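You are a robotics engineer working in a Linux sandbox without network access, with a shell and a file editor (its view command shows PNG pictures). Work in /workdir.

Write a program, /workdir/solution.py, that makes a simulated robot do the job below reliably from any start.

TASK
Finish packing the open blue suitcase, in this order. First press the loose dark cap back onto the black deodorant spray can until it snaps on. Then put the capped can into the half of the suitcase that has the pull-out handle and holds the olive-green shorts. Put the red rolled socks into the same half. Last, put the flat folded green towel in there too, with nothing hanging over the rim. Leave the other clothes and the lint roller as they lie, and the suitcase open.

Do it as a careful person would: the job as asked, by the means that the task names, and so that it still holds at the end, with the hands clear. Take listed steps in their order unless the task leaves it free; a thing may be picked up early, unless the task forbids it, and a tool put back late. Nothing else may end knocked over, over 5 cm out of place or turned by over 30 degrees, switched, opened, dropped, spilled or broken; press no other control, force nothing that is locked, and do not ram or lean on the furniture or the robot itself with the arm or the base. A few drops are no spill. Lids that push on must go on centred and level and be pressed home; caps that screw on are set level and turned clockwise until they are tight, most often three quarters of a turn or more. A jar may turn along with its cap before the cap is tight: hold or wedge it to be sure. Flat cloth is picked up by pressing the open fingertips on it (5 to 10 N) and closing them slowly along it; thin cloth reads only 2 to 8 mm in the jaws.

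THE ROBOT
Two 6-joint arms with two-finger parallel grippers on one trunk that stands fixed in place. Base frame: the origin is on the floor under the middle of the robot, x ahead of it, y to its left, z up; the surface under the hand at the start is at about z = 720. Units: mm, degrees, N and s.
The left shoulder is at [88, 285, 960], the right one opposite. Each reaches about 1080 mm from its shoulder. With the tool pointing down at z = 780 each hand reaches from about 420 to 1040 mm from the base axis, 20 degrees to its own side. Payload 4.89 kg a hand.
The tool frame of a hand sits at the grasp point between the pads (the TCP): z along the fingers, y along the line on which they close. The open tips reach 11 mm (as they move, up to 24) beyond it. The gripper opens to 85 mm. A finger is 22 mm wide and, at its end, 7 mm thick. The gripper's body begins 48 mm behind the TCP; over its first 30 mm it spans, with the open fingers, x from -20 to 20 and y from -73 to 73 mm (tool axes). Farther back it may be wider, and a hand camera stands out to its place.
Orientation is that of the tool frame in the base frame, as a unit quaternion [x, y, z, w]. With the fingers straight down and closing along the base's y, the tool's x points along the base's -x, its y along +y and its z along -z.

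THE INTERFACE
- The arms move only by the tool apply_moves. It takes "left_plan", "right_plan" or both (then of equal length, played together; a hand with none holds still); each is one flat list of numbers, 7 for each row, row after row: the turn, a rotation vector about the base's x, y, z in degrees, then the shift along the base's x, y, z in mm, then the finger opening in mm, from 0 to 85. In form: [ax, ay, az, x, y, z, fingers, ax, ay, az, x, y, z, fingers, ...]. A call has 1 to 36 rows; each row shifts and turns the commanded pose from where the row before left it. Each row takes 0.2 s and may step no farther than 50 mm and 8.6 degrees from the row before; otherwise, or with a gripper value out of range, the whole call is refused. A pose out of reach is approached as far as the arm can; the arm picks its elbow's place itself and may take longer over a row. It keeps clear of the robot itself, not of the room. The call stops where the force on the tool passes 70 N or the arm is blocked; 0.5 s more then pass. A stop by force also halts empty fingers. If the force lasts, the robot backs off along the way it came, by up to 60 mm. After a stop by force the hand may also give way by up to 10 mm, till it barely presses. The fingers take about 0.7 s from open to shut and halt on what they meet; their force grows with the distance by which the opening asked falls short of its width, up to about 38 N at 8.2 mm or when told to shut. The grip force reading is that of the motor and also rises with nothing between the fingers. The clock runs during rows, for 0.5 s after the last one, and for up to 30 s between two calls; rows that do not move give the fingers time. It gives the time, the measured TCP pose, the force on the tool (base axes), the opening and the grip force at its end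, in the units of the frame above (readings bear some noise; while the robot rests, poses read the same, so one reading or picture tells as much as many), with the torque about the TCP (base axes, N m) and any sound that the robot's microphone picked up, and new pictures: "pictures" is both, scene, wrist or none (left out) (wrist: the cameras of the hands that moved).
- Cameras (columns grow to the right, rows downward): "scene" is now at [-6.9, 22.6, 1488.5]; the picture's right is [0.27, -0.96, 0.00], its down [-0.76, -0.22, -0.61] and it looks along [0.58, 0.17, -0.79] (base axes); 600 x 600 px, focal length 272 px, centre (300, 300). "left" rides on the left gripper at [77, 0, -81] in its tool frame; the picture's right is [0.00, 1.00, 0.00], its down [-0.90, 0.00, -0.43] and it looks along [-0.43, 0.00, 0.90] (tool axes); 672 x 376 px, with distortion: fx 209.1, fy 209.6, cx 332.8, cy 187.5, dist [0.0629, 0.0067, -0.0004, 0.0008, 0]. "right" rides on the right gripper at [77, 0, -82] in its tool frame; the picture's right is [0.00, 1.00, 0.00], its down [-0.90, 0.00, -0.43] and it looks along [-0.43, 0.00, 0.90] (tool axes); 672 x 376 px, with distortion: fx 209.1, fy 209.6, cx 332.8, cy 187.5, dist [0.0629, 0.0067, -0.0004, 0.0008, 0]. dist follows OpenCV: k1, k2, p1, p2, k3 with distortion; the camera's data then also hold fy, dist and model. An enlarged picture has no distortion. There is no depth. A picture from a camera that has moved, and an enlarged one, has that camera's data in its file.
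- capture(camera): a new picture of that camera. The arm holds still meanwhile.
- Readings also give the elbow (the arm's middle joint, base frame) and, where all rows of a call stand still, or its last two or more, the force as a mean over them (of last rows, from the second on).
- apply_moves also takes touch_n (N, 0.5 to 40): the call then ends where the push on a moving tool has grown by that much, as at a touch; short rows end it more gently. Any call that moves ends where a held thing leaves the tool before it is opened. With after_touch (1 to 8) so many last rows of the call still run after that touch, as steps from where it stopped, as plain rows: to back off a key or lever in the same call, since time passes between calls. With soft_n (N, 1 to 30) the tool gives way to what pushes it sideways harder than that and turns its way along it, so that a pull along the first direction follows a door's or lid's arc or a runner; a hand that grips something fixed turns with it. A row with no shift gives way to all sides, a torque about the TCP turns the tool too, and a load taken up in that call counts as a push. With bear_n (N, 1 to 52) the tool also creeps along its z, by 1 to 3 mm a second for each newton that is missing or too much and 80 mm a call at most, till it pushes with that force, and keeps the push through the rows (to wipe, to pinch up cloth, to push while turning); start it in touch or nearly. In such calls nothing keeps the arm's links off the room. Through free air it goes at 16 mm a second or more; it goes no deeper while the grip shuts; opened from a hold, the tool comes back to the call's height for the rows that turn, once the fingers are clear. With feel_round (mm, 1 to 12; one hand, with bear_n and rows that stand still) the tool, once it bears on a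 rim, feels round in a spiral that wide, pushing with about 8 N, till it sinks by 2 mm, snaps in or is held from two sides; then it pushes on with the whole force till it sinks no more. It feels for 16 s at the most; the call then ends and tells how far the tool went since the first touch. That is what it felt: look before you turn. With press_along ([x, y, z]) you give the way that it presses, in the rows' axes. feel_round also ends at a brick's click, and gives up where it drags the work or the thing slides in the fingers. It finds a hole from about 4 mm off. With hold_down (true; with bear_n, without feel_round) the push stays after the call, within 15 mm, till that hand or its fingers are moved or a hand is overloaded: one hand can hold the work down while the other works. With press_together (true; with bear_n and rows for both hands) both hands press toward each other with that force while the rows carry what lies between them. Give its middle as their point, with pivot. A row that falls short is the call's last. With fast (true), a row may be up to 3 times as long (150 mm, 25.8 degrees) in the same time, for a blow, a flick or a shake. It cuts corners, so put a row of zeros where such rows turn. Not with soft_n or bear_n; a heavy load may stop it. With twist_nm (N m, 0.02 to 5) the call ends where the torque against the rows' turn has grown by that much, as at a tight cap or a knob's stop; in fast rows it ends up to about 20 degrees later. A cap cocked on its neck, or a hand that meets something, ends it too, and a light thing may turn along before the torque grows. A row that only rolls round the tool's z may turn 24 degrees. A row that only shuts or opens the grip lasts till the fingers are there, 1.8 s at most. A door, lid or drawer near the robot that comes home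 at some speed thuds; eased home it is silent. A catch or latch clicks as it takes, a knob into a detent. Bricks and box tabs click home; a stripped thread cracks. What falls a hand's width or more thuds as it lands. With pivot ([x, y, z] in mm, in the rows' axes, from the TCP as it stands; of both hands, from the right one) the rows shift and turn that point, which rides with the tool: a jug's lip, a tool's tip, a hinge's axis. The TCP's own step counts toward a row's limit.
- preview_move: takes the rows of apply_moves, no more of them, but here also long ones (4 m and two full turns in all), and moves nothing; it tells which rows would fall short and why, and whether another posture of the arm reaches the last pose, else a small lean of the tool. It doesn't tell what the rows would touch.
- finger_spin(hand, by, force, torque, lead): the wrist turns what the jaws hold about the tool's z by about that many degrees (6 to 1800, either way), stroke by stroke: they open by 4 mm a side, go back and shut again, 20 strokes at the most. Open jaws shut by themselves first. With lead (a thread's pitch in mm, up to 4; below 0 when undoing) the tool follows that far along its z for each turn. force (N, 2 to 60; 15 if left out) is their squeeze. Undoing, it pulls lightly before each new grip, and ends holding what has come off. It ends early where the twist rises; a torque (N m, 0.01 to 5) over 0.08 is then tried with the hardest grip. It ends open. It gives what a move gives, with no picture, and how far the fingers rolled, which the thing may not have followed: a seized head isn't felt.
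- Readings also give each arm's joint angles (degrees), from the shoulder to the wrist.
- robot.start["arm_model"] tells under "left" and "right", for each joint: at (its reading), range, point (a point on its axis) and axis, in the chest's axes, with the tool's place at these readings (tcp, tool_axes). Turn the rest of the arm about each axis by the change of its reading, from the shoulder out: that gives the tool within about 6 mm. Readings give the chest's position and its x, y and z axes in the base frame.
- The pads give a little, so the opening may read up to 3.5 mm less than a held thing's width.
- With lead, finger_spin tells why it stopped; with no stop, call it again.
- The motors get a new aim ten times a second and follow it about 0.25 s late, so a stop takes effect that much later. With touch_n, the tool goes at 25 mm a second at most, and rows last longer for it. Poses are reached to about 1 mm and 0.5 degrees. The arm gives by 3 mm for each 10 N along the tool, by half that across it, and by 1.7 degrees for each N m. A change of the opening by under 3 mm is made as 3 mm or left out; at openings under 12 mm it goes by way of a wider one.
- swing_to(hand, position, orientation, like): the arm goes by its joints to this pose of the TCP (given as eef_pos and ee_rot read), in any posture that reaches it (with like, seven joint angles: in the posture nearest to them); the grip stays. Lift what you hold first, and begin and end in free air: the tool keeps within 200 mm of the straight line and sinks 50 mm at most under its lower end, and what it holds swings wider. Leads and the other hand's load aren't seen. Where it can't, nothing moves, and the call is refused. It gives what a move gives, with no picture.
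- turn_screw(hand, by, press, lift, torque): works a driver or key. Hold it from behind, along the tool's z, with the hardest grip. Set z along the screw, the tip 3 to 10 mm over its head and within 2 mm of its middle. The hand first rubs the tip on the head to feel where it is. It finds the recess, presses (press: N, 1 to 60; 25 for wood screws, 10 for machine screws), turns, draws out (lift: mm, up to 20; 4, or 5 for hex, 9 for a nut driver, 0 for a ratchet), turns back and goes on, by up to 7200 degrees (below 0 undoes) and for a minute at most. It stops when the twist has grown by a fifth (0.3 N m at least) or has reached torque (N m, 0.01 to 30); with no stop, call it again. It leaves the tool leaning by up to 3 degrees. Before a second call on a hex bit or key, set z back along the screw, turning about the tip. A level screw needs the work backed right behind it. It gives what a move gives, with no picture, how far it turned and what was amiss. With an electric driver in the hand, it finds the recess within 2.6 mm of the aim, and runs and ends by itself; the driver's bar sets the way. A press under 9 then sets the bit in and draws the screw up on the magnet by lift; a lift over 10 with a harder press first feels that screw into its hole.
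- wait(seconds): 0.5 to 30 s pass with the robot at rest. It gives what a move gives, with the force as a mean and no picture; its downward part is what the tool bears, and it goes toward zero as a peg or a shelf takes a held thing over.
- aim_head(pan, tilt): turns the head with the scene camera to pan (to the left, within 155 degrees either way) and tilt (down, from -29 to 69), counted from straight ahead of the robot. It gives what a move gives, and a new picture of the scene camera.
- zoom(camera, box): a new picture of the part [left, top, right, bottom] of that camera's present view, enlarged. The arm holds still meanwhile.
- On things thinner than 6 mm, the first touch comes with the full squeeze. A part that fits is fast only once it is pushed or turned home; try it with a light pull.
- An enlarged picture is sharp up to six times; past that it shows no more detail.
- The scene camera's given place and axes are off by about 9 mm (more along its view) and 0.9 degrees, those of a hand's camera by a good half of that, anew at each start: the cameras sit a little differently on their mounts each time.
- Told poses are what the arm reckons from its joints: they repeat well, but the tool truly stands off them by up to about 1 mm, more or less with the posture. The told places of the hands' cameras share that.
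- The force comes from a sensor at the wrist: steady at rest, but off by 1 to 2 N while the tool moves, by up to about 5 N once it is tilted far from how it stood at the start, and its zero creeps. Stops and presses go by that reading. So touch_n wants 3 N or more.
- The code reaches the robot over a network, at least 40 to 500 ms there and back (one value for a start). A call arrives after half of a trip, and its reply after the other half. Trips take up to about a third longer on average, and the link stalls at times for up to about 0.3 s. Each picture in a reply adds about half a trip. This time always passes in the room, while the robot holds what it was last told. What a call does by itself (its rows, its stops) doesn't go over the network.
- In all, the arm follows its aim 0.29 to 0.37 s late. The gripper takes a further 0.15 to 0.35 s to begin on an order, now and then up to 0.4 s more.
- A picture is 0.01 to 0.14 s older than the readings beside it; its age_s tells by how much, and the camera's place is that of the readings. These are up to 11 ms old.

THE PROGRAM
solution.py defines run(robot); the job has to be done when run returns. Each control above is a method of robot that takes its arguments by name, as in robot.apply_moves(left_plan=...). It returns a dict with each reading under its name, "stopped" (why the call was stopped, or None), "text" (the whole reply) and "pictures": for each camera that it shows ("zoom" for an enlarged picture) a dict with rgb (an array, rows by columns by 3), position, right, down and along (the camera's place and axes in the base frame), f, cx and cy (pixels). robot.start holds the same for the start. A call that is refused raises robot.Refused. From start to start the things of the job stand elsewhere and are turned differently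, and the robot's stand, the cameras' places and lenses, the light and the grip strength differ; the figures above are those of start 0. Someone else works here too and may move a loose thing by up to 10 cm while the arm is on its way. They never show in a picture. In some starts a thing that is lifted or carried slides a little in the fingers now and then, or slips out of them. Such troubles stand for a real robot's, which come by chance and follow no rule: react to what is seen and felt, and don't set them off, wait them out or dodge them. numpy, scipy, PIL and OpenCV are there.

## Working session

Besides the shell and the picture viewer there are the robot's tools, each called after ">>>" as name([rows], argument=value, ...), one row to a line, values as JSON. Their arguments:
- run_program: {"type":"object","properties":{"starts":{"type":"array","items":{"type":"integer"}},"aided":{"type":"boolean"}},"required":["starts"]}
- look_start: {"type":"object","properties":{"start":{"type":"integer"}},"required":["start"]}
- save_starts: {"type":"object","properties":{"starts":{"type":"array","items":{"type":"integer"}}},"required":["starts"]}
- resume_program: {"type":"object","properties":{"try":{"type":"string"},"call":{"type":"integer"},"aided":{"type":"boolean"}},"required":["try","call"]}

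Start 0 reads:
t: 0.0
left_eef_pos: [590.6, 391.1, 1155.9]
left_ee_rot: [0.001, 1.0, 0.0, -0.001]
left_contact_force: [0.0, 0.0, 0.0]
left_moment: [0.0, 0.0, 0.0]
left_gripper_width: 85.1
left_grasp_force: 0.1
left_joint angles: [-11.5, 3.1, 0.0, 85.0, 87.9, 90.0, -11.6]
left_elbow: [83.9, 418.0, 1383.9]
right_eef_pos: [552.7, -94.2, 1067.9]
right_ee_rot: [0.001, 1.0, 0.001, 0.0]
right_contact_force: [0.0, 0.0, 0.0]
right_moment: [0.0, 0.0, 0.0]
right_gripper_width: 85.1
right_grasp_force: 0.1
right_joint angles: [20.3, 12.0, 0.0, 87.6, 99.7, 89.9, 20.4]
right_elbow: [141.0, -382.8, 1376.0]
chest position: [-0.0, -0.2, 959.8]
chest axes: [[1.0, -0.0002, 0.0], [0.0002, 1.0, 0.0], [0.0, 0.0, 1.0]]
head pan, tilt: [15.9, 52.6]
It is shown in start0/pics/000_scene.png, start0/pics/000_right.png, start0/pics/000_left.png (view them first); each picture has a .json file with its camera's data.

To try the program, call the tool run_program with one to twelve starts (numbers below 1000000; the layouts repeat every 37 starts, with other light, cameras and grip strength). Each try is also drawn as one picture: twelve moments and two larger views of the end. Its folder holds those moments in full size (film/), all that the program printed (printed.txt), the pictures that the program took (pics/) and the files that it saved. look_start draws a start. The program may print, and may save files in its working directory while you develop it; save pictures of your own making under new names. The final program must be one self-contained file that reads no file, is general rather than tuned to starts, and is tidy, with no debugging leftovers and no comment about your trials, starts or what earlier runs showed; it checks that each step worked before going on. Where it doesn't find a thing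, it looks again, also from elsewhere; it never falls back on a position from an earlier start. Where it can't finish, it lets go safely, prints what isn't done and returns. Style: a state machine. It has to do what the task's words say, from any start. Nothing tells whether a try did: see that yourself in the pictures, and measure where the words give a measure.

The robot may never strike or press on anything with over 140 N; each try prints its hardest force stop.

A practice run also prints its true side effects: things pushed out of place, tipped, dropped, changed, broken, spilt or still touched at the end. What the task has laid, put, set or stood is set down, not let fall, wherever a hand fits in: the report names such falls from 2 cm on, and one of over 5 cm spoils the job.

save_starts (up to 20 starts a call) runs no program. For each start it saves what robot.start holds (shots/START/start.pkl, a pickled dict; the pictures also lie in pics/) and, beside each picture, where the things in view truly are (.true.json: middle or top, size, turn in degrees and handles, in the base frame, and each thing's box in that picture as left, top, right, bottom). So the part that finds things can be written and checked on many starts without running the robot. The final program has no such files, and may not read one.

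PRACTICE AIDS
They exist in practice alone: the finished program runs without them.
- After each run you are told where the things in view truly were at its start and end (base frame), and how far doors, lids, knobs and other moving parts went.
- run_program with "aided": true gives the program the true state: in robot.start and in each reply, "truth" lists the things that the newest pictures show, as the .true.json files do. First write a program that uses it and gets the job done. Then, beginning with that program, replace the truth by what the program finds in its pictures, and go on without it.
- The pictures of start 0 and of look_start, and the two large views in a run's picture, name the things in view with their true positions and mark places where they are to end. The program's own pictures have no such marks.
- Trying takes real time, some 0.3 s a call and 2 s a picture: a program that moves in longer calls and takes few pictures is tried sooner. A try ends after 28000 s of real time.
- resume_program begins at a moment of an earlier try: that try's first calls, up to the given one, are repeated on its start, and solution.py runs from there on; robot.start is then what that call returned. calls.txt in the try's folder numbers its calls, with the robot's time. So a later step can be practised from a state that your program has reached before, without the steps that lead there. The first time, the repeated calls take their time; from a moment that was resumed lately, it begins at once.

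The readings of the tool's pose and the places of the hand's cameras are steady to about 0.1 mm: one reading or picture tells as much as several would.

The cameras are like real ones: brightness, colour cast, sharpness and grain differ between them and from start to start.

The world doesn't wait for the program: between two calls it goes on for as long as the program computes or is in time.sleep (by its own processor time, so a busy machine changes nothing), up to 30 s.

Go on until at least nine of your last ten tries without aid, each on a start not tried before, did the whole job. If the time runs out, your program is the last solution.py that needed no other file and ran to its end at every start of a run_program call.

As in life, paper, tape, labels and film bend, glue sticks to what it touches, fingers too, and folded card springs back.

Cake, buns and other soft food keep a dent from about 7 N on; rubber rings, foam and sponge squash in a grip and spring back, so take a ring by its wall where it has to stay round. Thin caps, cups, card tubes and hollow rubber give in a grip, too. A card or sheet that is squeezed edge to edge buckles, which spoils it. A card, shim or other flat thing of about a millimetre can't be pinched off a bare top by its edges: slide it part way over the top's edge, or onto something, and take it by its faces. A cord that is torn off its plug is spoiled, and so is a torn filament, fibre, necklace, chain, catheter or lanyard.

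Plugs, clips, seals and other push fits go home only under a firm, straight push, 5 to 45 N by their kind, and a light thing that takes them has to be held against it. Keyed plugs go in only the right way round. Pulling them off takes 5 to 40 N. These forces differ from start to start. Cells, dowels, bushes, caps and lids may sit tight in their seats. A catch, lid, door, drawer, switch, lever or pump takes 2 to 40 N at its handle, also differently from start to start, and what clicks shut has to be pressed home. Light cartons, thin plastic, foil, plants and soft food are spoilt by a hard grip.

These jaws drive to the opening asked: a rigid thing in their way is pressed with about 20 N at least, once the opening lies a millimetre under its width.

```bash
cd /workdir; ls -laR . | head -50; cat start0/pics/*.json; nproc; free -g; python3 -V; pip list 2>/dev/null
```

```text
.:
total 16
drwxr-xr-x  4 agent agent 4096 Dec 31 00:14 .
drwxr-xr-x 22 root  root  4096 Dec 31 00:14 ..
drwxr-xr-x  2 agent agent 4096 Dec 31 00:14 pics
drwxr-xr-x  3 agent agent 4096 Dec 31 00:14 start0

./pics:
total 8
drwxr-xr-x 2 agent agent 4096 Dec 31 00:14 .
drwxr-xr-x 4 agent agent 4096 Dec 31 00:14 ..

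./start0:
total 12
drwxr-xr-x 3 agent agent 4096 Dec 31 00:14 .
drwxr-xr-x 4 agent agent 4096 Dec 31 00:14 ..
drwxr-xr-x 2 agent agent 4096 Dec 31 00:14 pics

./start0/pics:
total 1096
drwxr-xr-x 2 agent agent   4096 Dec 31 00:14 .
drwxr-xr-x 3 agent agent   4096 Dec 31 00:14 ..
-rw-r--r-- 1 agent agent    272 Jan  1  1970 000_left.json
-rw-r--r-- 1 agent agent 356533 Jan  1  1970 000_left.png
-rw-r--r-- 1 agent agent    269 Jan  1  1970 000_right.json
-rw-r--r-- 1 agent agent 276181 Jan  1  1970 000_right.png
-rw-r--r-- 1 agent agent    193 Jan  1  1970 000_scene.json
-rw-r--r-- 1 agent agent 460986 Jan  1  1970 000_scene.png
{"position": [513.3, 392.4, 1238.4], "right": [0.0021, 1.0, -0.0001], "down": [0.9031, -0.0019, 0.4294], "along": [0.4294, -0.001, -0.9031], "f": 209.1, "cx": 332.8, "cy": 187.5, "fy": 209.6, "dist": [0.0629, 0.0067, -0.0004, 0.0008, 0], "model": "radial", "age_s": 0.028}{"position": [476.2, -93.6, 1149.0], "right": [0.001, 1.0, 0.0025], "down": [0.9026, -0.002, 0.4304], "along": [0.4304, 0.0018, -0.9026], "f": 209.1, "cx": 332.8, "cy": 187.5, "fy": 209.6, "dist": [0.0629, 0.0067, -0.0004, 0.0008, 0], "model": "radial", "age_s": 0.046}{"position": [-6.9, 22.6, 1488.5], "right": [0.2744, -0.9616, 0.0], "down": [-0.7643, -0.2181, -0.6068], "along": [0.5835, 0.1665, -0.7948], "f": 271.6, "cx": 300.0, "cy": 300.0, "age_s": 0.04}2
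               total        used        free      shared  buff/cache   available
Mem:               3           0           3           0           0           3
Swap:              0           0           0
Python 3.13.15
```

View /workdir/start0/pics/000_scene.png

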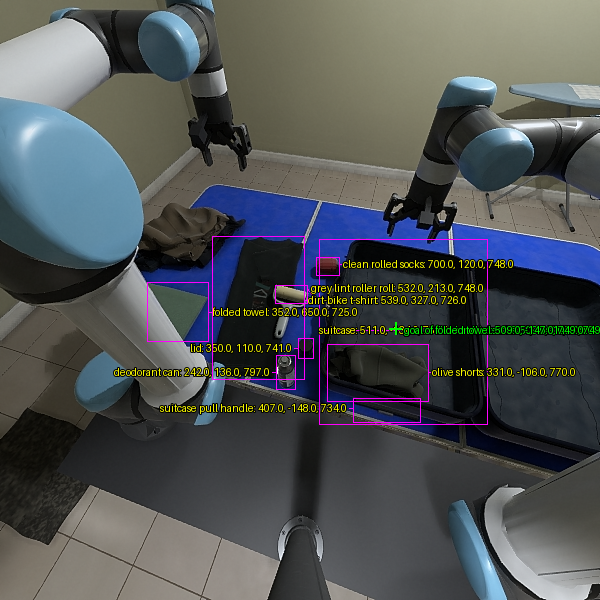

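View /workdir/start0/pics/000_right.png

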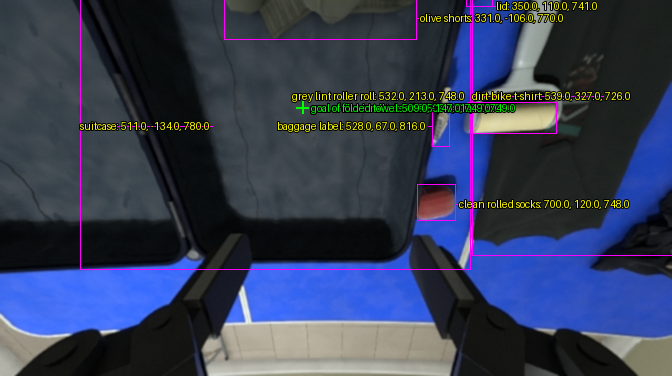

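View /workdir/start0/pics/000_left.png

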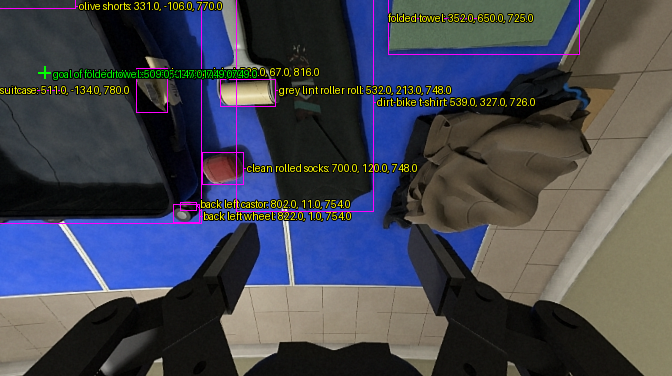

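>>> save_starts(starts=[0,1,2,3,4,5,6,7,8,9,10,11,12,13,14,15,16,17,18,19])

```text
shots/0: start.pkl, pics/000_scene.true.json, pics/000_right.true.json, pics/000_left.true.json
shots/1: start.pkl, pics/000_scene.true.json, pics/000_right.true.json, pics/000_left.true.json
shots/2: start.pkl, pics/000_scene.true.json, pics/000_right.true.json, pics/000_left.true.json
shots/3: start.pkl, pics/000_scene.true.json, pics/000_right.true.json, pics/000_left.true.json
shots/4: start.pkl, pics/000_scene.true.json, pics/000_right.true.json, pics/000_left.true.json
shots/5: start.pkl, pics/000_scene.true.json, pics/000_right.true.json, pics/000_left.true.json
shots/6: start.pkl, pics/000_scene.true.json, pics/000_right.true.json, pics/000_left.true.json
shots/7: start.pkl, pics/000_scene.true.json, pics/000_right.true.json, pics/000_left.true.json
shots/8: start.pkl, pics/000_scene.true.json, pics/000_right.true.json, pics/000_left.true.json
shots/9: start.pkl, pics/000_scene.true.json, pics/000_right.true.json, pics/000_left.true.json
shots/10: start.pkl, pics/000_scene.true.json, pics/000_right.true.json, pics/000_left.true.json
shots/11: start.pkl, pics/000_scene.true.json, pics/000_right.true.json, pics/000_left.true.json
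shots/12: start.pkl, pics/000_scene.true.json, pics/000_right.true.json, pics/000_left.true.json
shots/13: start.pkl, pics/000_scene.true.json, pics/000_right.true.json, pics/000_left.true.json
shots/14: start.pkl, pics/000_scene.true.json, pics/000_right.true.json, pics/000_left.true.json
shots/15: start.pkl, pics/000_scene.true.json, pics/000_right.true.json, pics/000_left.true.json
shots/16: start.pkl, pics/000_scene.true.json, pics/000_right.true.json, pics/000_left.true.json
shots/17: start.pkl, pics/000_scene.true.json, pics/000_right.true.json, pics/000_left.true.json
shots/18: start.pkl, pics/000_scene.true.json, pics/000_right.true.json, pics/000_left.true.json
shots/19: start.pkl, pics/000_scene.true.json, pics/000_right.true.json, pics/000_left.true.json
```

```bash
cd /workdir; python3 -c "
import numpy, scipy, cv2, PIL
print(numpy.__version__, scipy.__version__, cv2.__version__, PIL.__version__)
"; python3 -c "import matplotlib" ; python3 -c "import sklearn"; python3 -c "import torch"; which gcc g++ cc
```

```text
2.3.5 1.16.1 4.12.0 12.3.0Traceback (most recent call last):
  File "<string>", line 1, in <module>
    import matplotlib
ModuleNotFoundError: No module named 'matplotlib'
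Traceback (most recent call last):
  File "<string>", line 1, in <module>
    import sklearn
ModuleNotFoundError: No module named 'sklearn'
Traceback (most recent call last):
  File "<string>", line 1, in <module>
    import torch
ModuleNotFoundError: No module named 'torch'
which: no gcc in (/usr/local/sbin:/usr/local/bin:/usr/sbin:/usr/bin:/sbin:/bin)
which: no g++ in (/usr/local/sbin:/usr/local/bin:/usr/sbin:/usr/bin:/sbin:/bin)
which: no cc in (/usr/local/sbin:/usr/local/bin:/usr/sbin:/usr/bin:/sbin:/bin)
```

```bash
cd /workdir; ls -R shots/0; cat shots/0/pics/000_scene.true.json; echo; cat shots/0/pics/000_right.true.json; echo; cat shots/0/pics/000_left.true.json; echo; python3 -c "
import pickle
d=pickle.load(open('shots/0/start.pkl','rb'))
for k,v in d.items():
    if k=='pictures':
        for c,p in v.items():
            print(c,{kk:(vv.shape if hasattr(vv,'shape') and kk=='rgb' else vv) for kk,vv in p.items()})
    else: print(k,repr(v))
"
```

```text
shots/0:
pics
start.pkl

shots/0/pics:
000_left.json
000_left.png
000_left.true.json
000_right.json
000_right.png
000_right.true.json
000_scene.json
000_scene.png
000_scene.true.json
{"time_s": 0.0, "things": [{"name": "deodorant can", "centre": [242.0, 136.0, 797.0], "size": [48.0, 48.0, 154.0], "yaw": -142.0, "tilt": 0, "foot_top_z": [720.0, 874.0], "box": [276, 355, 295, 389]}, {"name": "suitcase", "centre": [511.0, -134.0, 780.0], "size": [426.0, 557.0, 120.0], "yaw": -90.0, "tilt": 0, "foot_top_z": [720.0, 840.0], "box": [319, 239, 487, 424]}, {"name": "clean rolled socks", "centre": [700.0, 120.0, 748.0], "corners": [[735.0, 94.0, 745.0], [717.0, 160.0, 745.0], [665.0, 146.0, 751.0], [683.0, 80.0, 751.0]], "top_z": 775.0, "box": [316, 257, 339, 275]}, {"name": "folded towel", "centre": [352.0, 650.0, 725.0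], "corners": [[453.0, 503.0, 723.0], [457.0, 801.0, 723.0], [246.0, 798.0, 723.0], [244.0, 498.0, 723.0]], "top_z": 731.0, "own_corners": [[457.0, 801.0, 723.0], [449.0, 799.0, 729.0], [450.0, 501.0, 728.0], [453.0, 503.0, 723.0]], "lies_open": 0.53, "box": [147, 282, 208, 341]}, {"name": "baggage label", "centre": [528.0, 67.0, 816.0], "corners": [[568.0, 69.0, 798.0], [568.0, 69.0, 798.0], [497.0, 66.0, 794.0], [497.0, 66.0, 794.0]], "top_z": 836.0, "own_corners": [[497.0, 66.0, 794.0], [568.0, 69.0, 798.0], [537.0, 67.0, 829.0], [514.0, 67.0, 835.0]], "lies_open": 0.24}, {"name": "suitcase pull handle", "centre": [407.0, -148.0, 734.0], "handles": [[235.0, -147.0, 734.0]], "moves": "slides", "axis": [-1.0, 0.0, 0.0], "now": 0.0, "shut_open": [0.0, 400.0], "box": [353, 398, 420, 422]}, {"name": "olive shorts", "centre": [331.0, -106.0, 770.0], "corners": [[388.0, -233.0, 767.0], [373.0, 26.0, 747.0], [261.0, 22.0, 775.0], [253.0, -226.0, 753.0]], "top_z": 816.0, "own_corners": [[258.0, 11.0, 792.0], [258.0, -207.0, 756.0], [416.0, -184.0, 747.0], [373.0, 26.0, 747.0]], "lies_open": 0.27, "neck": [374.0, -105.0, 747.0], "box": [327, 344, 428, 401]}, {"name": "back left castor", "centre": [802.0, 11.0, 754.0], "moves": "turns", "axis": [1.0, 0.0, 0.0], "pivot": [786.0, 13.0, 754.0], "now": 2.2, "shut_open": [0.0, 360.0]}, {"name": "back left wheel", "centre": [822.0, 1.0, 754.0], "moves": "turns", "axis": [0.0, -0.04, 1.0], "pivot": [822.0, 1.0, 754.0], "now": -0.0, "shut_open": [0.0, 360.0]}, {"name": "lid", "centre": [350.0, 110.0, 741.0], "size": [48.0, 48.0, 43.0], "yaw": -90.0, "tilt": 0, "foot_top_z": [720.0, 763.0], "box": [298, 338, 313, 358]}, {"name": "dirt-bike t-shirt", "centre": [539.0, 327.0, 726.0], "corners": [[815.0, 246.0, 730.0], [772.0, 493.0, 731.0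], [204.0, 366.0, 733.0], [235.0, 174.0, 734.0]], "top_z": 741.0, "own_corners": [[229.0, 272.0, 731.0], [228.0, 269.0, 727.0], [728.0, 295.0, 725.0], [708.0, 422.0, 732.0]], "lies_open": 0.51, "neck": [808.0, 373.0, 722.0], "box": [212, 236, 304, 379]}, {"name": "grey lint roller roll", "centre": [532.0, 213.0, 748.0], "moves": "turns", "axis": [0.07, -0.99, -0.13], "pivot": [532.0, 213.0, 748.0], "now": -0.7, "shut_open": [0.0, 360.0], "box": [275, 285, 307, 303]}]}
{"time_s": 0.0, "things": [{"name": "deodorant can", "centre": [242.0, 136.0, 797.0], "size": [48.0, 48.0, 154.0], "yaw": -142.0, "tilt": 0, "foot_top_z": [720.0, 874.0]}, {"name": "suitcase", "centre": [511.0, -134.0, 780.0], "size": [426.0, 557.0, 120.0], "yaw": -90.0, "tilt": 0, "foot_top_z": [720.0, 840.0], "box": [80, -18, 470, 269]}, {"name": "clean rolled socks", "centre": [700.0, 120.0, 748.0], "corners": [[735.0, 94.0, 745.0], [717.0, 160.0, 745.0], [665.0, 146.0, 751.0], [683.0, 80.0, 751.0]], "top_z": 775.0, "box": [417, 184, 455, 220]}, {"name": "folded towel", "centre": [352.0, 650.0, 725.0], "corners": [[453.0, 503.0, 723.0], [457.0, 801.0, 723.0], [246.0, 798.0, 723.0], [244.0, 498.0, 723.0]], "top_z": 731.0, "own_corners": [[457.0, 801.0, 723.0], [449.0, 799.0, 729.0], [450.0, 501.0, 728.0], [453.0, 503.0, 723.0]], "lies_open": 0.53}, {"name": "baggage label", "centre": [528.0, 67.0, 816.0], "corners": [[568.0, 69.0, 798.0], [568.0, 69.0, 798.0], [497.0, 66.0, 794.0], [497.0, 66.0, 794.0]], "top_z": 836.0, "own_corners": [[497.0, 66.0, 794.0], [568.0, 69.0, 798.0], [537.0, 67.0, 829.0], [514.0, 67.0, 835.0]], "lies_open": 0.24, "box": [432, 105, 449, 146]}, {"name": "suitcase pull handle", "centre": [407.0, -148.0, 734.0], "handles": [[235.0, -147.0, 734.0]], "moves": "slides", "axis": [-1.0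, 0.0, 0.0], "now": 0.0, "shut_open": [0.0, 400.0]}, {"name": "olive shorts", "centre": [331.0, -106.0, 770.0], "corners": [[388.0, -233.0, 767.0], [373.0, 26.0, 747.0], [261.0, 22.0, 775.0], [253.0, -226.0, 753.0]], "top_z": 816.0, "own_corners": [[258.0, 11.0, 792.0], [258.0, -207.0, 756.0], [416.0, -184.0, 747.0], [373.0, 26.0, 747.0]], "lies_open": 0.27, "neck": [374.0, -105.0, 747.0], "box": [224, -5, 416, 39]}, {"name": "back left castor", "centre": [802.0, 11.0, 754.0], "moves": "turns", "axis": [1.0, 0.0, 0.0], "pivot": [786.0, 13.0, 754.0], "now": 2.2, "shut_open": [0.0, 360.0]}, {"name": "back left wheel", "centre": [822.0, 1.0, 754.0], "moves": "turns", "axis": [0.0, -0.04, 1.0], "pivot": [822.0, 1.0, 754.0], "now": -0.0, "shut_open": [0.0, 360.0]}, {"name": "lid", "centre": [350.0, 110.0, 741.0], "size": [48.0, 48.0, 43.0], "yaw": -90.0, "tilt": 0, "foot_top_z": [720.0, 763.0], "box": [466, -9, 492, 6]}, {"name": "dirt-bike t-shirt", "centre": [539.0, 327.0, 726.0], "corners": [[815.0, 246.0, 730.0], [772.0, 493.0, 731.0], [204.0, 366.0, 733.0], [235.0, 174.0, 734.0]], "top_z": 741.0, "own_corners": [[229.0, 272.0, 731.0], [228.0, 269.0, 727.0], [728.0, 295.0, 725.0], [708.0, 422.0, 732.0]], "lies_open": 0.51, "neck": [808.0, 373.0, 722.0], "box": [472, -40, 734, 255]}, {"name": "grey lint roller roll", "centre": [532.0, 213.0, 748.0], "moves": "turns", "axis": [0.07, -0.99, -0.13], "pivot": [532.0, 213.0, 748.0], "now": -0.7, "shut_open": [0.0, 360.0], "box": [471, 102, 556, 133]}]}
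{"time_s": 0.0, "things": [{"name": "deodorant can", "centre": [242.0, 136.0, 797.0], "size": [48.0, 48.0, 154.0], "yaw": -142.0, "tilt": 0, "foot_top_z": [720.0, 874.0]}, {"name": "suitcase", "centre": [511.0, -134.0, 780.0], "size": [426.0, 557.0, 120.0], "yaw": -90.0, "tilt": 0, "foot_top_z": [720.0, 840.0], "box": [-69, -39, 201, 223]}, {"name": "clean rolled socks", "centre": [700.0, 120.0, 748.0], "corners": [[735.0, 94.0, 745.0], [717.0, 160.0, 745.0], [665.0, 146.0, 751.0], [683.0, 80.0, 751.0]], "top_z": 775.0, "box": [202, 152, 243, 184]}, {"name": "folded towel", "centre": [352.0, 650.0, 725.0], "corners": [[453.0, 503.0, 723.0], [457.0, 801.0, 723.0], [246.0, 798.0, 723.0], [244.0, 498.0, 723.0]], "top_z": 731.0, "own_corners": [[457.0, 801.0, 723.0], [449.0, 799.0, 729.0], [450.0, 501.0, 728.0], [453.0, 503.0, 723.0]], "lies_open": 0.53, "box": [388, -18, 579, 54]}, {"name": "baggage label", "centre": [528.0, 67.0, 816.0], "corners": [[568.0, 69.0, 798.0], [568.0, 69.0, 798.0], [497.0, 66.0, 794.0], [497.0, 66.0, 794.0]], "top_z": 836.0, "own_corners": [[497.0, 66.0, 794.0], [568.0, 69.0, 798.0], [537.0, 67.0, 829.0], [514.0, 67.0, 835.0]], "lies_open": 0.24, "box": [136, 68, 167, 112]}, {"name": "suitcase pull handle", "centre": [407.0, -148.0, 734.0], "handles": [[235.0, -147.0, 734.0]], "moves": "slides", "axis": [-1.0, 0.0, 0.0], "now": 0.0, "shut_open": [0.0, 400.0]}, {"name": "olive shorts", "centre": [331.0, -106.0, 770.0], "corners": [[388.0, -233.0, 767.0], [373.0, 26.0, 747.0], [261.0, 22.0, 775.0], [253.0, -226.0, 753.0]], "top_z": 816.0, "own_corners": [[258.0, 11.0, 792.0], [258.0, -207.0, 756.0], [416.0, -184.0, 747.0], [373.0, 26.0, 747.0]], "lies_open": 0.27, "neck": [374.0, -105.0, 747.0], "box": [-62, -38, 75, 8]}, {"name": "back left castor",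 "centre": [802.0, 11.0, 754.0], "moves": "turns", "axis": [1.0, 0.0, 0.0], "pivot": [786.0, 13.0, 754.0], "now": 2.2, "shut_open": [0.0, 360.0], "box": [180, 202, 196, 210]}, {"name": "back left wheel", "centre": [822.0, 1.0, 754.0], "moves": "turns", "axis": [0.0, -0.04, 1.0], "pivot": [822.0, 1.0, 754.0], "now": -0.0, "shut_open": [0.0, 360.0], "box": [173, 204, 199, 222]}, {"name": "lid", "centre": [350.0, 110.0, 741.0], "size": [48.0, 48.0, 43.0], "yaw": -90.0, "tilt": 0, "foot_top_z": [720.0, 763.0]}, {"name": "dirt-bike t-shirt", "centre": [539.0, 327.0, 726.0], "corners": [[815.0, 246.0, 730.0], [772.0, 493.0, 731.0], [204.0, 366.0, 733.0], [235.0, 174.0, 734.0]], "top_z": 741.0, "own_corners": [[229.0, 272.0, 731.0], [228.0, 269.0, 727.0], [728.0, 295.0, 725.0], [708.0, 422.0, 732.0]], "lies_open": 0.51, "neck": [808.0, 373.0, 722.0], "box": [236, -4, 373, 211]}, {"name": "grey lint roller roll", "centre": [532.0, 213.0, 748.0], "moves": "turns", "axis": [0.07, -0.99, -0.13], "pivot": [532.0, 213.0, 748.0], "now": -0.7, "shut_open": [0.0, 360.0], "box": [220, 79, 275, 106]}]}
stopped None
text 't: 0.0\nleft_eef_pos: [590.6, 391.1, 1155.9]\nleft_ee_rot: [0.001, 1.0, 0.0, -0.001]\nleft_contact_force: [0.0, 0.0, 0.0]\nleft_moment: [0.0, 0.0, 0.0]\nleft_gripper_width: 85.1\nleft_grasp_force: 0.1\nleft_joint angles: [-11.5, 3.1, 0.0, 85.0, 87.9, 90.0, -11.6]\nleft_elbow: [83.9, 418.0, 1383.9]\nright_eef_pos: [552.7, -94.2, 1067.9]\nright_ee_rot: [0.001, 1.0, 0.001, 0.0]\nright_contact_force: [0.0, 0.0, 0.0]\nright_moment: [0.0, 0.0, 0.0]\nright_gripper_width: 85.1\nright_grasp_force: 0.1\nright_joint angles: [20.3, 12.0, 0.0, 87.6, 99.7, 89.9, 20.4]\nright_elbow: [141.0, -382.8, 1376.0]\nchest position: [-0.0, -0.2, 959.8]\nchest axes: [[1.0, -0.0002, 0.0], [0.0002,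 1.0, 0.0], [0.0, 0.0, 1.0]]\nhead pan, tilt: [15.9, 52.6]'
t 0.0
left_eef_pos [590.6, 391.1, 1155.9]
left_ee_rot [0.001, 1.0, 0.0, -0.001]
left_contact_force [0.0, 0.0, 0.0]
left_moment [0.0, 0.0, 0.0]
left_gripper_width 85.1
left_grasp_force 0.1
left_joint angles [-11.5, 3.1, 0.0, 85.0, 87.9, 90.0, -11.6]
left_elbow [83.9, 418.0, 1383.9]
right_eef_pos [552.7, -94.2, 1067.9]
right_ee_rot [0.001, 1.0, 0.001, 0.0]
right_contact_force [0.0, 0.0, 0.0]
right_moment [0.0, 0.0, 0.0]
right_gripper_width 85.1
right_grasp_force 0.1
right_joint angles [20.3, 12.0, 0.0, 87.6, 99.7, 89.9, 20.4]
right_elbow [141.0, -382.8, 1376.0]
chest position [-0.0, -0.2, 959.8]
chest axes [[1.0, -0.0002, 0.0], [0.0002, 1.0, 0.0], [0.0, 0.0, 1.0]]
head pan, tilt [15.9, 52.6]
scene {'position': array([  -6.9,   22.6, 1488.5]), 'right': array([ 0.2744, -0.9616,  0.    ]), 'down': array([-0.7643, -0.2181, -0.6068]), 'along': array([ 0.5835,  0.1665, -0.7948]), 'f': 271.6, 'cx': 300.0, 'cy': 300.0, 'age_s': 0.04, 'rgb': (600, 600, 3)}
right {'position': array([ 476.2,  -93.6, 1149. ]), 'right': array([0.001 , 1.    , 0.0025]), 'down': array([ 0.9026, -0.002 ,  0.4304]), 'along': array([ 0.4304,  0.0018, -0.9026]), 'f': 209.1, 'cx': 332.8, 'cy': 187.5, 'fy': 209.6, 'dist': array([ 0.0629,  0.0067, -0.0004,  0.0008,  0.    ]), 'model': 'radial', 'age_s': 0.046, 'rgb': (376, 672, 3)}
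left {'position': array([ 513.3,  392.4, 1238.4]), 'right': array([ 2.1e-03,  1.0e+00, -1.0e-04]), 'down': array([ 0.9031, -0.0019,  0.4294]), 'along': array([ 0.4294, -0.001 , -0.9031]), 'f': 209.1, 'cx': 332.8, 'cy': 187.5, 'fy': 209.6, 'dist': array([ 0.0629,  0.0067, -0.0004,  0.0008,  0.    ]), 'model': 'radial', 'age_s': 0.028, 'rgb': (376, 672, 3)}
arm_model {'left': {'at': [-11.49, 3.07, 0.0, 84.95, 87.94, 90.0, -11.59], 'range': [[-170.0, 170.0], [-95.0, 112.0], [0.0, 0.0], [2.0, 164.0], [-66.0, 273.0], [-170.0, 170.0], [-175.0, 175.0]], 'point': [[60.0, 420.0, 0.0], [87.5, 284.8, 0.0], [87.5, 284.8, 0.0], [83.7, 417.7, 424.4], [467.6, 495.7, 437.9], [492.9, 371.2, 437.9], [590.8, 391.1, 337.8]], 'axis': [[0.0, 0.0, -1.0], [-0.1991, 0.98, 0.0], [0.0, 0.0, 0.0], [-0.1991, 0.98, 0.0], [0.1991, -0.98, 0.0], [0.98, 0.1991, -0.0014], [0.0014, 0.0003, 1.0]], 'slides': [False, False, False, False, False, False, False], 'tcp': [590.6, 391.1, 195.7], 'tool_axes': [[-1.0, 0.0018, 0.0014], [0.0018, 1.0, -0.0003], [-0.0014, -0.0003, -1.0]]}, 'right': {'at': [20.33, 12.04, 0.0, 87.62, 99.68, 89.87, 20.37], 'range': [[-170.0, 170.0], [-95.0, 112.0], [0.0, 0.0], [2.0, 164.0], [-66.0, 273.0], [-170.0, 170.0], [-175.0, 175.0]], 'point': [[60.0, -420.0, 0.0], [12.0, -290.6, 0.0], [12.0, -290.6, 0.0], [140.7, -382.6, 415.7], [503.1, -248.3, 349.9], [458.9, -129.3, 349.9], [552.7, -94.3, 249.9]], 'axis': [[0.0, 0.0, 1.0], [-0.3475, 0.9377, 0.0], [0.0, 0.0, 0.0], [-0.3475, 0.9377, 0.0], [0.3475, -0.9377, 0.0], [-0.9377, -0.3475, -0.0004], [-0.0004, 0.0023, -1.0]], 'slides': [False, False, False, False, False, False, False], 'tcp': [552.6, -94.0, 107.9], 'tool_axes': [[-1.0, 0.0007, 0.0004], [0.0007, 1.0, 0.0023], [-0.0004, 0.0023, -1.0]]}}
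```

>>> save_starts(starts=[20,21,22,23,24,25,26,27,28,29,30,31,32,33,34,35,36])

```text
shots/20: start.pkl, pics/000_scene.true.json, pics/000_right.true.json, pics/000_left.true.json
shots/21: start.pkl, pics/000_scene.true.json, pics/000_right.true.json, pics/000_left.true.json
shots/22: start.pkl, pics/000_scene.true.json, pics/000_right.true.json, pics/000_left.true.json
shots/23: start.pkl, pics/000_scene.true.json, pics/000_right.true.json, pics/000_left.true.json
shots/24: start.pkl, pics/000_scene.true.json, pics/000_right.true.json, pics/000_left.true.json
shots/25: start.pkl, pics/000_scene.true.json, pics/000_right.true.json, pics/000_left.true.json
shots/26: start.pkl, pics/000_scene.true.json, pics/000_right.true.json, pics/000_left.true.json
shots/27: start.pkl, pics/000_scene.true.json, pics/000_right.true.json, pics/000_left.true.json
shots/28: start.pkl, pics/000_scene.true.json, pics/000_right.true.json, pics/000_left.true.json
shots/29: start.pkl, pics/000_scene.true.json, pics/000_right.true.json, pics/000_left.true.json
shots/30: start.pkl, pics/000_scene.true.json, pics/000_right.true.json, pics/000_left.true.json
shots/31: start.pkl, pics/000_scene.true.json, pics/000_right.true.json, pics/000_left.true.json
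shots/32: start.pkl, pics/000_scene.true.json, pics/000_right.true.json, pics/000_left.true.json
shots/33: start.pkl, pics/000_scene.true.json, pics/000_right.true.json, pics/000_left.true.json
shots/34: start.pkl, pics/000_scene.true.json, pics/000_right.true.json, pics/000_left.true.json
shots/35: start.pkl, pics/000_scene.true.json, pics/000_right.true.json, pics/000_left.true.json
shots/36: start.pkl, pics/000_scene.true.json, pics/000_right.true.json, pics/000_left.true.json
```

```bash
cd /workdir; mkdir -p tmp; cat > tools_a.py <<'E'
import json,pickle,numpy as np,cv2
for s in range(37):
    T={t['name']:t for t in json.load(open(f'shots/{s}/pics/000_scene.true.json'))['things']}
    for c in ('left','right'):
        for t in json.load(open(f'shots/{s}/pics/000_{c}.true.json'))['things']: T.setdefault(t['name'],t)
    d=pickle.load(open(f'shots/{s}/start.pkl','rb'))
    g=lambda n,k='centre': T[n].get(k) if n in T else None
    print(s,'can',g('deodorant can'),g('deodorant can','size'),g('deodorant can','tilt'),'lid',g('lid'),g('lid','size'),g('lid','tilt'),'case',g('suitcase'),g('suitcase','yaw'),'socks',g('clean rolled socks'),'towel',g('folded towel'),'shorts',g('olive shorts'))
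E
python3 tools_a.py
```

```text
0 can [242.0, 136.0, 797.0] [48.0, 48.0, 154.0] 0 lid [350.0, 110.0, 741.0] [48.0, 48.0, 43.0] 0 case [511.0, -134.0, 780.0] -90.0 socks [700.0, 120.0, 748.0] towel [352.0, 650.0, 725.0] shorts [331.0, -106.0, 770.0]
1 can [332.0, 85.0, 797.0] [48.0, 48.0, 154.0] 0 lid [400.0, 60.0, 741.0] [48.0, 48.0, 43.0] 0 case [561.0, -184.0, 780.0] -90.0 socks [750.0, 70.0, 748.0] towel [402.0, 600.0, 725.0] shorts None
2 can [329.0, 92.0, 797.0] [48.0, 48.0, 154.0] 0 lid [450.0, 60.0, 741.0] [48.0, 48.0, 43.0] 0 case [611.0, -184.0, 780.0] -90.0 socks [800.0, 70.0, 748.0] towel [452.0, 600.0, 725.0] shorts [431.0, -156.0, 770.0]
3 can [296.0, 78.0, 797.0] [48.0, 48.0, 154.0] 0 lid None None None case [561.0, -184.0, 780.0] -90.0 socks [750.0, 70.0, 748.0] towel [402.0, 600.0, 725.0] shorts [381.0, -156.0, 770.0]
4 can [327.0, 133.0, 797.0] [48.0, 48.0, 154.0] 0 lid [450.0, 110.0, 741.0] [48.0, 48.0, 43.0] 0 case [612.0, -134.0, 780.0] -90.0 socks [800.0, 120.0, 748.0] towel [452.0, 650.0, 725.0] shorts [431.0, -106.0, 770.0]
5 can [252.0, 88.0, 797.0] [48.0, 48.0, 154.0] 0 lid None None None case [511.0, -184.0, 780.0] -90.0 socks [700.0, 70.0, 748.0] towel [352.0, 600.0, 725.0] shorts [331.0, -156.0, 770.0]
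6 can [343.0, 183.0, 797.0] [48.0, 48.0, 154.0] 0 lid [450.0, 160.0, 741.0] [48.0, 48.0, 43.0] 0 case [612.0, -84.0, 780.0] -90.0 socks [800.0, 170.0, 748.0] towel [452.0, 700.0, 725.0] shorts [431.0, -56.0, 770.0]
7 can [332.0, 180.0, 797.0] [48.0, 48.0, 154.0] 0 lid [400.0, 160.0, 741.0] [48.0, 48.0, 43.0] 0 case [561.0, -84.0, 780.0] -90.0 socks [750.0, 170.0, 748.0] towel [402.0, 700.0, 725.0] shorts [381.0, -56.0, 770.0]
8 can [329.0, 174.0, 797.0] [48.0, 48.0, 154.0] 0 lid [400.0, 160.0, 741.0] [48.0, 48.0, 43.0] 0 case [561.0, -84.0, 780.0] -90.0 socks [750.0, 170.0, 748.0] towel [402.0, 700.0, 725.0] shorts [381.0, -56.0, 770.0]
9 can [227.0, 74.0, 797.0] [48.0, 48.0, 154.0] 0 lid None None None case [511.0, -184.0, 780.0] -90.0 socks [700.0, 70.0, 748.0] towel [352.0, 600.0, 725.0] shorts [331.0, -156.0, 770.0]
10 can [345.0, 131.0, 797.0] [48.0, 48.0, 154.0] 0 lid [450.0, 110.0, 741.0] [48.0, 48.0, 43.0] 0 case [611.0, -134.0, 780.0] -90.0 socks [800.0, 120.0, 748.0] towel [452.0, 650.0, 725.0] shorts [431.0, -106.0, 770.0]
11 can [285.0, 89.0, 797.0] [48.0, 48.0, 154.0] 0 lid None None None case [561.0, -184.0, 780.0] -90.0 socks [750.0, 70.0, 748.0] towel [402.0, 600.0, 725.0] shorts [381.0, -156.0, 770.0]
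12 can [281.0, 124.0, 797.0] [48.0, 48.0, 154.0] 0 lid None None None case [511.0, -134.0, 780.0] -90.0 socks [700.0, 120.0, 748.0] towel [352.0, 650.0, 725.0] shorts [331.0, -106.0, 770.0]
13 can [229.0, 136.0, 797.0] [48.0, 48.0, 154.0] 0 lid None None None case [511.0, -134.0, 780.0] -90.0 socks [700.0, 120.0, 748.0] towel [352.0, 650.0, 725.0] shorts [331.0, -106.0, 770.0]
14 can [324.0, 77.0, 797.0] [48.0, 48.0, 154.0] 0 lid None None None case [561.0, -184.0, 780.0] -90.0 socks [750.0, 70.0, 748.0] towel [402.0, 600.0, 725.0] shorts [381.0, -156.0, 770.0]
15 can [324.0, 185.0, 797.0] [48.0, 48.0, 154.0] 0 lid [400.0, 160.0, 741.0] [48.0, 48.0, 43.0] 0 case [561.0, -84.0, 780.0] -90.0 socks [750.0, 170.0, 748.0] towel [402.0, 700.0, 725.0] shorts [381.0, -56.0, 770.0]
16 can [327.0, 141.0, 797.0] [48.0, 48.0, 154.0] 0 lid None None None case [561.0, -134.0, 780.0] -90.0 socks [750.0, 120.0, 748.0] towel [402.0, 650.0, 725.0] shorts [381.0, -106.0, 770.0]
17 can [336.0, 170.0, 797.0] [48.0, 48.0, 154.0] 0 lid [450.0, 160.0, 741.0] [48.0, 48.0, 43.0] 0 case [611.0, -84.0, 780.0] -90.0 socks [800.0, 170.0, 748.0] towel [452.0, 700.0, 725.0] shorts [431.0, -56.0, 770.0]
18 can [240.0, 181.0, 797.0] [48.0, 48.0, 154.0] 0 lid [350.0, 160.0, 741.0] [48.0, 48.0, 43.0] 0 case [511.0, -84.0, 780.0] -90.0 socks [700.0, 170.0, 748.0] towel [352.0, 700.0, 725.0] shorts [331.0, -56.0, 770.0]
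19 can [286.0, 184.0, 797.0] [48.0, 48.0, 154.0] 0 lid [400.0, 160.0, 741.0] [48.0, 48.0, 43.0] 0 case [561.0, -84.0, 780.0] -90.0 socks [750.0, 170.0, 748.0] towel [402.0, 700.0, 725.0] shorts [381.0, -56.0, 770.0]
20 can [321.0, 135.0, 797.0] [48.0, 48.0, 154.0] 0 lid [400.0, 110.0, 741.0] [48.0, 48.0, 43.0] 0 case [561.0, -134.0, 780.0] -90.0 socks [750.0, 120.0, 748.0] towel [402.0, 650.0, 725.0] shorts [381.0, -106.0, 770.0]
21 can [273.0, 69.0, 797.0] [48.0, 48.0, 154.0] 0 lid [400.0, 60.0, 741.0] [48.0, 48.0, 43.0] 0 case [561.0, -184.0, 780.0] -90.0 socks [750.0, 70.0, 748.0] towel [402.0, 600.0, 725.0] shorts [381.0, -156.0, 770.0]
22 can [327.0, 88.0, 797.0] [48.0, 48.0, 154.0] 0 lid [400.0, 60.0, 741.0] [48.0, 48.0, 43.0] 0 case [561.0, -184.0, 780.0] -90.0 socks [750.0, 70.0, 748.0] towel [402.0, 600.0, 725.0] shorts [381.0, -156.0, 770.0]
23 can [331.0, 193.0, 797.0] [48.0, 48.0, 154.0] 0 lid [450.0, 160.0, 741.0] [48.0, 48.0, 43.0] 0 case [611.0, -84.0, 780.0] -90.0 socks [800.0, 170.0, 748.0] towel [452.0, 700.0, 725.0] shorts [431.0, -56.0, 770.0]
24 can [291.0, 185.0, 797.0] [48.0, 48.0, 154.0] 0 lid [400.0, 160.0, 741.0] [48.0, 48.0, 43.0] 0 case [562.0, -84.0, 780.0] -90.0 socks [750.0, 170.0, 748.0] towel [402.0, 700.0, 725.0] shorts [381.0, -56.0, 770.0]
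25 can [326.0, 121.0, 797.0] [48.0, 48.0, 154.0] 0 lid [450.0, 110.0, 741.0] [48.0, 48.0, 43.0] 0 case [612.0, -134.0, 780.0] -90.0 socks [800.0, 120.0, 748.0] towel [452.0, 650.0, 725.0] shorts [431.0, -106.0, 770.0]
26 can [274.0, 185.0, 797.0] [48.0, 48.0, 154.0] 0 lid [350.0, 160.0, 741.0] [48.0, 48.0, 43.0] 0 case [512.0, -84.0, 780.0] -90.0 socks [700.0, 170.0, 748.0] towel [352.0, 700.0, 725.0] shorts [331.0, -56.0, 770.0]
27 can [224.0, 176.0, 797.0] [48.0, 48.0, 154.0] 0 lid [350.0, 160.0, 741.0] [48.0, 48.0, 43.0] 0 case [511.0, -84.0, 780.0] -90.0 socks [700.0, 170.0, 748.0] towel [352.0, 700.0, 725.0] shorts [331.0, -56.0, 770.0]
28 can [283.0, 140.0, 797.0] [48.0, 48.0, 154.0] 0 lid None None None case [511.0, -134.0, 780.0] -90.0 socks [700.0, 120.0, 748.0] towel [352.0, 650.0, 725.0] shorts [331.0, -106.0, 770.0]
29 can [298.0, 70.0, 797.0] [48.0, 48.0, 154.0] 0 lid None None None case [561.0, -184.0, 780.0] -90.0 socks [750.0, 70.0, 748.0] towel [402.0, 600.0, 725.0] shorts [381.0, -156.0, 770.0]
30 can [326.0, 187.0, 797.0] [48.0, 48.0, 154.0] 0 lid [400.0, 160.0, 741.0] [48.0, 48.0, 43.0] 0 case [561.0, -84.0, 780.0] -90.0 socks [750.0, 170.0, 748.0] towel [402.0, 700.0, 725.0] shorts [381.0, -56.0, 770.0]
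31 can [335.0, 171.0, 797.0] [48.0, 48.0, 154.0] 0 lid [400.0, 160.0, 741.0] [48.0, 48.0, 43.0] 0 case [561.0, -84.0, 780.0] -90.0 socks [750.0, 170.0, 748.0] towel [402.0, 700.0, 725.0] shorts [381.0, -56.0, 770.0]
32 can [388.0, 127.0, 797.0] [48.0, 48.0, 154.0] 0 lid [450.0, 110.0, 741.0] [48.0, 48.0, 43.0] 0 case [611.0, -134.0, 780.0] -90.0 socks [800.0, 120.0, 748.0] towel [452.0, 650.0, 725.0] shorts [431.0, -106.0, 770.0]
33 can [281.0, 187.0, 797.0] [48.0, 48.0, 154.0] 0 lid None None None case [512.0, -84.0, 780.0] -90.0 socks [700.0, 170.0, 748.0] towel [352.0, 700.0, 725.0] shorts [331.0, -56.0, 770.0]
34 can [283.0, 130.0, 797.0] [48.0, 48.0, 154.0] 0 lid None None None case [561.0, -134.0, 780.0] -90.0 socks [750.0, 120.0, 748.0] towel [402.0, 650.0, 725.0] shorts [381.0, -106.0, 770.0]
35 can [372.0, 78.0, 797.0] [48.0, 48.0, 154.0] 0 lid [450.0, 60.0, 741.0] [48.0, 48.0, 43.0] 0 case [611.0, -184.0, 780.0] -90.0 socks [800.0, 70.0, 748.0] towel [452.0, 600.0, 725.0] shorts [431.0, -156.0, 770.0]
36 can [244.0, 122.0, 797.0] [48.0, 48.0, 154.0] 0 lid None None None case [511.0, -134.0, 780.0] -90.0 socks [700.0, 120.0, 748.0] towel [352.0, 650.0, 725.0] shorts [331.0, -106.0, 770.0]
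```

```bash
cd /workdir; cat > tools_b.py <<'E'
import json,pickle,numpy as np,cv2
ims=[]
for s in range(37):
    d=pickle.load(open(f'shots/{s}/start.pkl','rb'))
    print(s,d['left_eef_pos'],d['right_eef_pos'],d['head pan, tilt'],d['chest position'], d['pictures']['scene']['f'], d['pictures']['left']['f'])
    ims.append(d['pictures']['scene']['rgb'][:,:,::-1])
rows=[np.hstack([i[150:500,50:600] for i in ims[k:k+3]]) for k in range(0,12,3)]
cv2.imwrite('tmp/m.png',np.vstack(rows))
E
python3 tools_b.py; python3 - <<'E'
import json
names=set()
for s in range(37):
    for t in json.load(open(f'/workdir/shots/{s}/pics/000_scene.true.json'))['things']: names.add(t['name'])
print(names)
E
```

```text
0 [590.6, 391.1, 1155.9] [552.7, -94.2, 1067.9] [15.9, 52.6] [-0.0, -0.2, 959.8] 271.6 209.1
1 [523.4, 200.4, 1055.6] [643.2, -314.0, 1125.6] [11.2, 49.4] [0.2, 0.1, 960.1] 227.8 209.1
2 [528.1, 187.3, 1098.1] [539.2, -151.9, 1102.3] [14.3, 61.9] [-0.0, 0.1, 959.9] 232.2 209.1
3 [617.3, 344.7, 1083.3] [518.5, -213.3, 1159.2] [12.0, 61.2] [0.1, 0.1, 960.0] 252.8 209.1
4 [607.1, 431.4, 1134.2] [550.6, -105.8, 1118.6] [16.2, 48.3] [-0.1, 0.0, 960.1] 305.2 209.1
5 [506.5, 240.1, 1138.1] [530.0, -181.0, 1095.8] [15.3, 59.7] [-0.0, 0.1, 960.0] 266.0 209.1
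6 [495.5, 417.8, 1100.2] [545.8, -128.3, 1135.5] [18.7, 49.4] [0.0, 0.1, 960.0] 261.5 209.1
7 [493.4, 357.2, 1113.3] [551.9, -95.8, 1049.8] [22.1, 59.7] [0.0, -0.1, 960.0] 280.4 209.1
8 [530.5, 355.3, 1151.9] [557.4, -52.2, 1079.5] [21.8, 62.3] [-0.2, 0.0, 959.8] 237.3 209.1
9 [556.3, 269.4, 1087.4] [522.6, -202.4, 1126.6] [13.9, 59.2] [0.1, 0.1, 959.9] 254.6 209.1
10 [509.7, 233.9, 1099.8] [629.0, -238.5, 1061.9] [17.0, 54.9] [0.1, -0.2, 959.8] 284.7 209.1
11 [515.6, 221.4, 1159.0] [576.9, -213.4, 1077.1] [14.3, 53.9] [-0.1, -0.1, 960.0] 243.9 209.1
12 [482.6, 285.8, 1154.3] [531.4, -178.1, 1102.4] [17.3, 64.2] [0.0, -0.3, 959.9] 254.8 209.1
13 [597.2, 478.5, 1060.9] [541.9, -144.0, 1071.8] [19.3, 59.3] [-0.0, 0.1, 960.0] 282.4 209.1
14 [551.4, 295.0, 1136.2] [523.9, -198.9, 1134.0] [11.8, 48.9] [0.0, 0.0, 959.9] 276.4 209.1
15 [512.3, 366.0, 1087.1] [559.8, -30.4, 1096.2] [22.4, 60.5] [0.1, 0.0, 960.1] 293.9 209.1
16 [455.1, 327.3, 1135.8] [536.2, -162.9, 1096.3] [16.1, 60.3] [-0.1, -0.0, 960.0] 297.5 209.1
17 [489.0, 372.6, 1051.8] [553.4, -85.8, 1103.2] [21.4, 57.2] [-0.1, 0.1, 960.2] 264.5 209.1
18 [450.8, 460.3, 1049.7] [560.8, -9.1, 1067.4] [22.4, 56.6] [0.1, 0.1, 960.1] 265.1 209.1
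19 [609.1, 468.7, 1058.7] [558.2, -49.7, 1052.9] [21.1, 60.1] [-0.1, -0.3, 960.0] 250.4 209.1
20 [474.2, 298.9, 1155.4] [546.3, -126.7, 1075.9] [18.1, 51.7] [-0.1, 0.1, 960.1] 307.4 209.1
21 [532.6, 175.6, 1090.1] [517.4, -216.0, 1114.9] [14.3, 51.2] [-0.2, 0.1, 960.0] 290.9 209.1
22 [490.8, 271.0, 1122.7] [507.8, -237.1, 1152.7] [12.1, 61.9] [-0.1, 0.2, 960.0] 247.2 209.1
23 [500.5, 363.8, 1118.0] [556.1, -72.0, 1099.0] [20.1, 57.7] [-0.1, -0.1, 960.1] 267.4 209.1
24 [564.8, 366.5, 1128.2] [470.9, -55.2, 1118.7] [21.1, 57.8] [-0.0, -0.0, 960.1] 245.6 209.1
25 [524.2, 291.8, 1067.1] [536.5, -161.7, 1125.8] [15.6, 50.5] [0.1, 0.0, 960.0] 267.7 209.1
26 [579.7, 445.9, 1121.6] [471.4, -43.6, 1117.1] [22.3, 56.3] [-0.0, -0.1, 960.1] 261.6 209.1
27 [538.3, 459.2, 1147.9] [474.7, 2.2, 1139.0] [22.9, 60.8] [-0.0, 0.1, 959.9] 245.4 209.1
28 [620.6, 317.7, 1074.0] [581.4, -126.1, 1081.4] [17.1, 54.5] [-0.0, 0.1, 960.0] 234.3 209.1
29 [599.1, 295.6, 1102.7] [560.2, -273.0, 1145.2] [11.9, 60.5] [-0.0, 0.2, 959.9] 266.5 209.1
30 [517.6, 331.2, 1097.8] [557.0, -61.6, 1078.5] [20.6, 49.0] [0.0, 0.1, 960.0] 242.4 209.1
31 [529.2, 439.3, 1057.2] [557.9, -56.3, 1065.5] [22.3, 53.3] [-0.0, -0.0, 959.9] 245.5 209.1
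32 [601.0, 422.4, 1092.5] [550.3, -107.4, 1088.1] [17.3, 55.7] [-0.0, -0.1, 959.9] 292.7 209.1
33 [562.2, 442.1, 1085.7] [552.2, -96.0, 1105.4] [21.4, 55.3] [-0.0, -0.1, 960.0] 237.9 209.1
34 [507.9, 337.0, 1137.8] [533.0, -174.2, 1117.8] [16.2, 57.1] [0.0, 0.1, 959.9] 287.9 209.1
35 [525.6, 193.1, 1067.3] [517.7, -214.5, 1115.2] [12.3, 56.3] [0.0, -0.1, 960.0] 267.6 209.1
36 [570.8, 357.8, 1101.6] [545.6, -129.3, 1082.0] [17.4, 65.4] [0.0, -0.0, 959.8] 225.8 209.1
{'third lock dial', 'olive shorts', 'pull handle release button', 'baggage label', 'back left castor', 'back left wheel', 'folded towel', 'deodorant can', 'dirt-bike t-shirt', 'flower-print t-shirt', 'lid', 'suitcase lid', 'second lock dial', 'lint roller', 'clean rolled socks', 'back right wheel', 'grey lint roller roll', 'suitcase pull handle', 'suitcase', 'first lock dial', 'trousers'}
```

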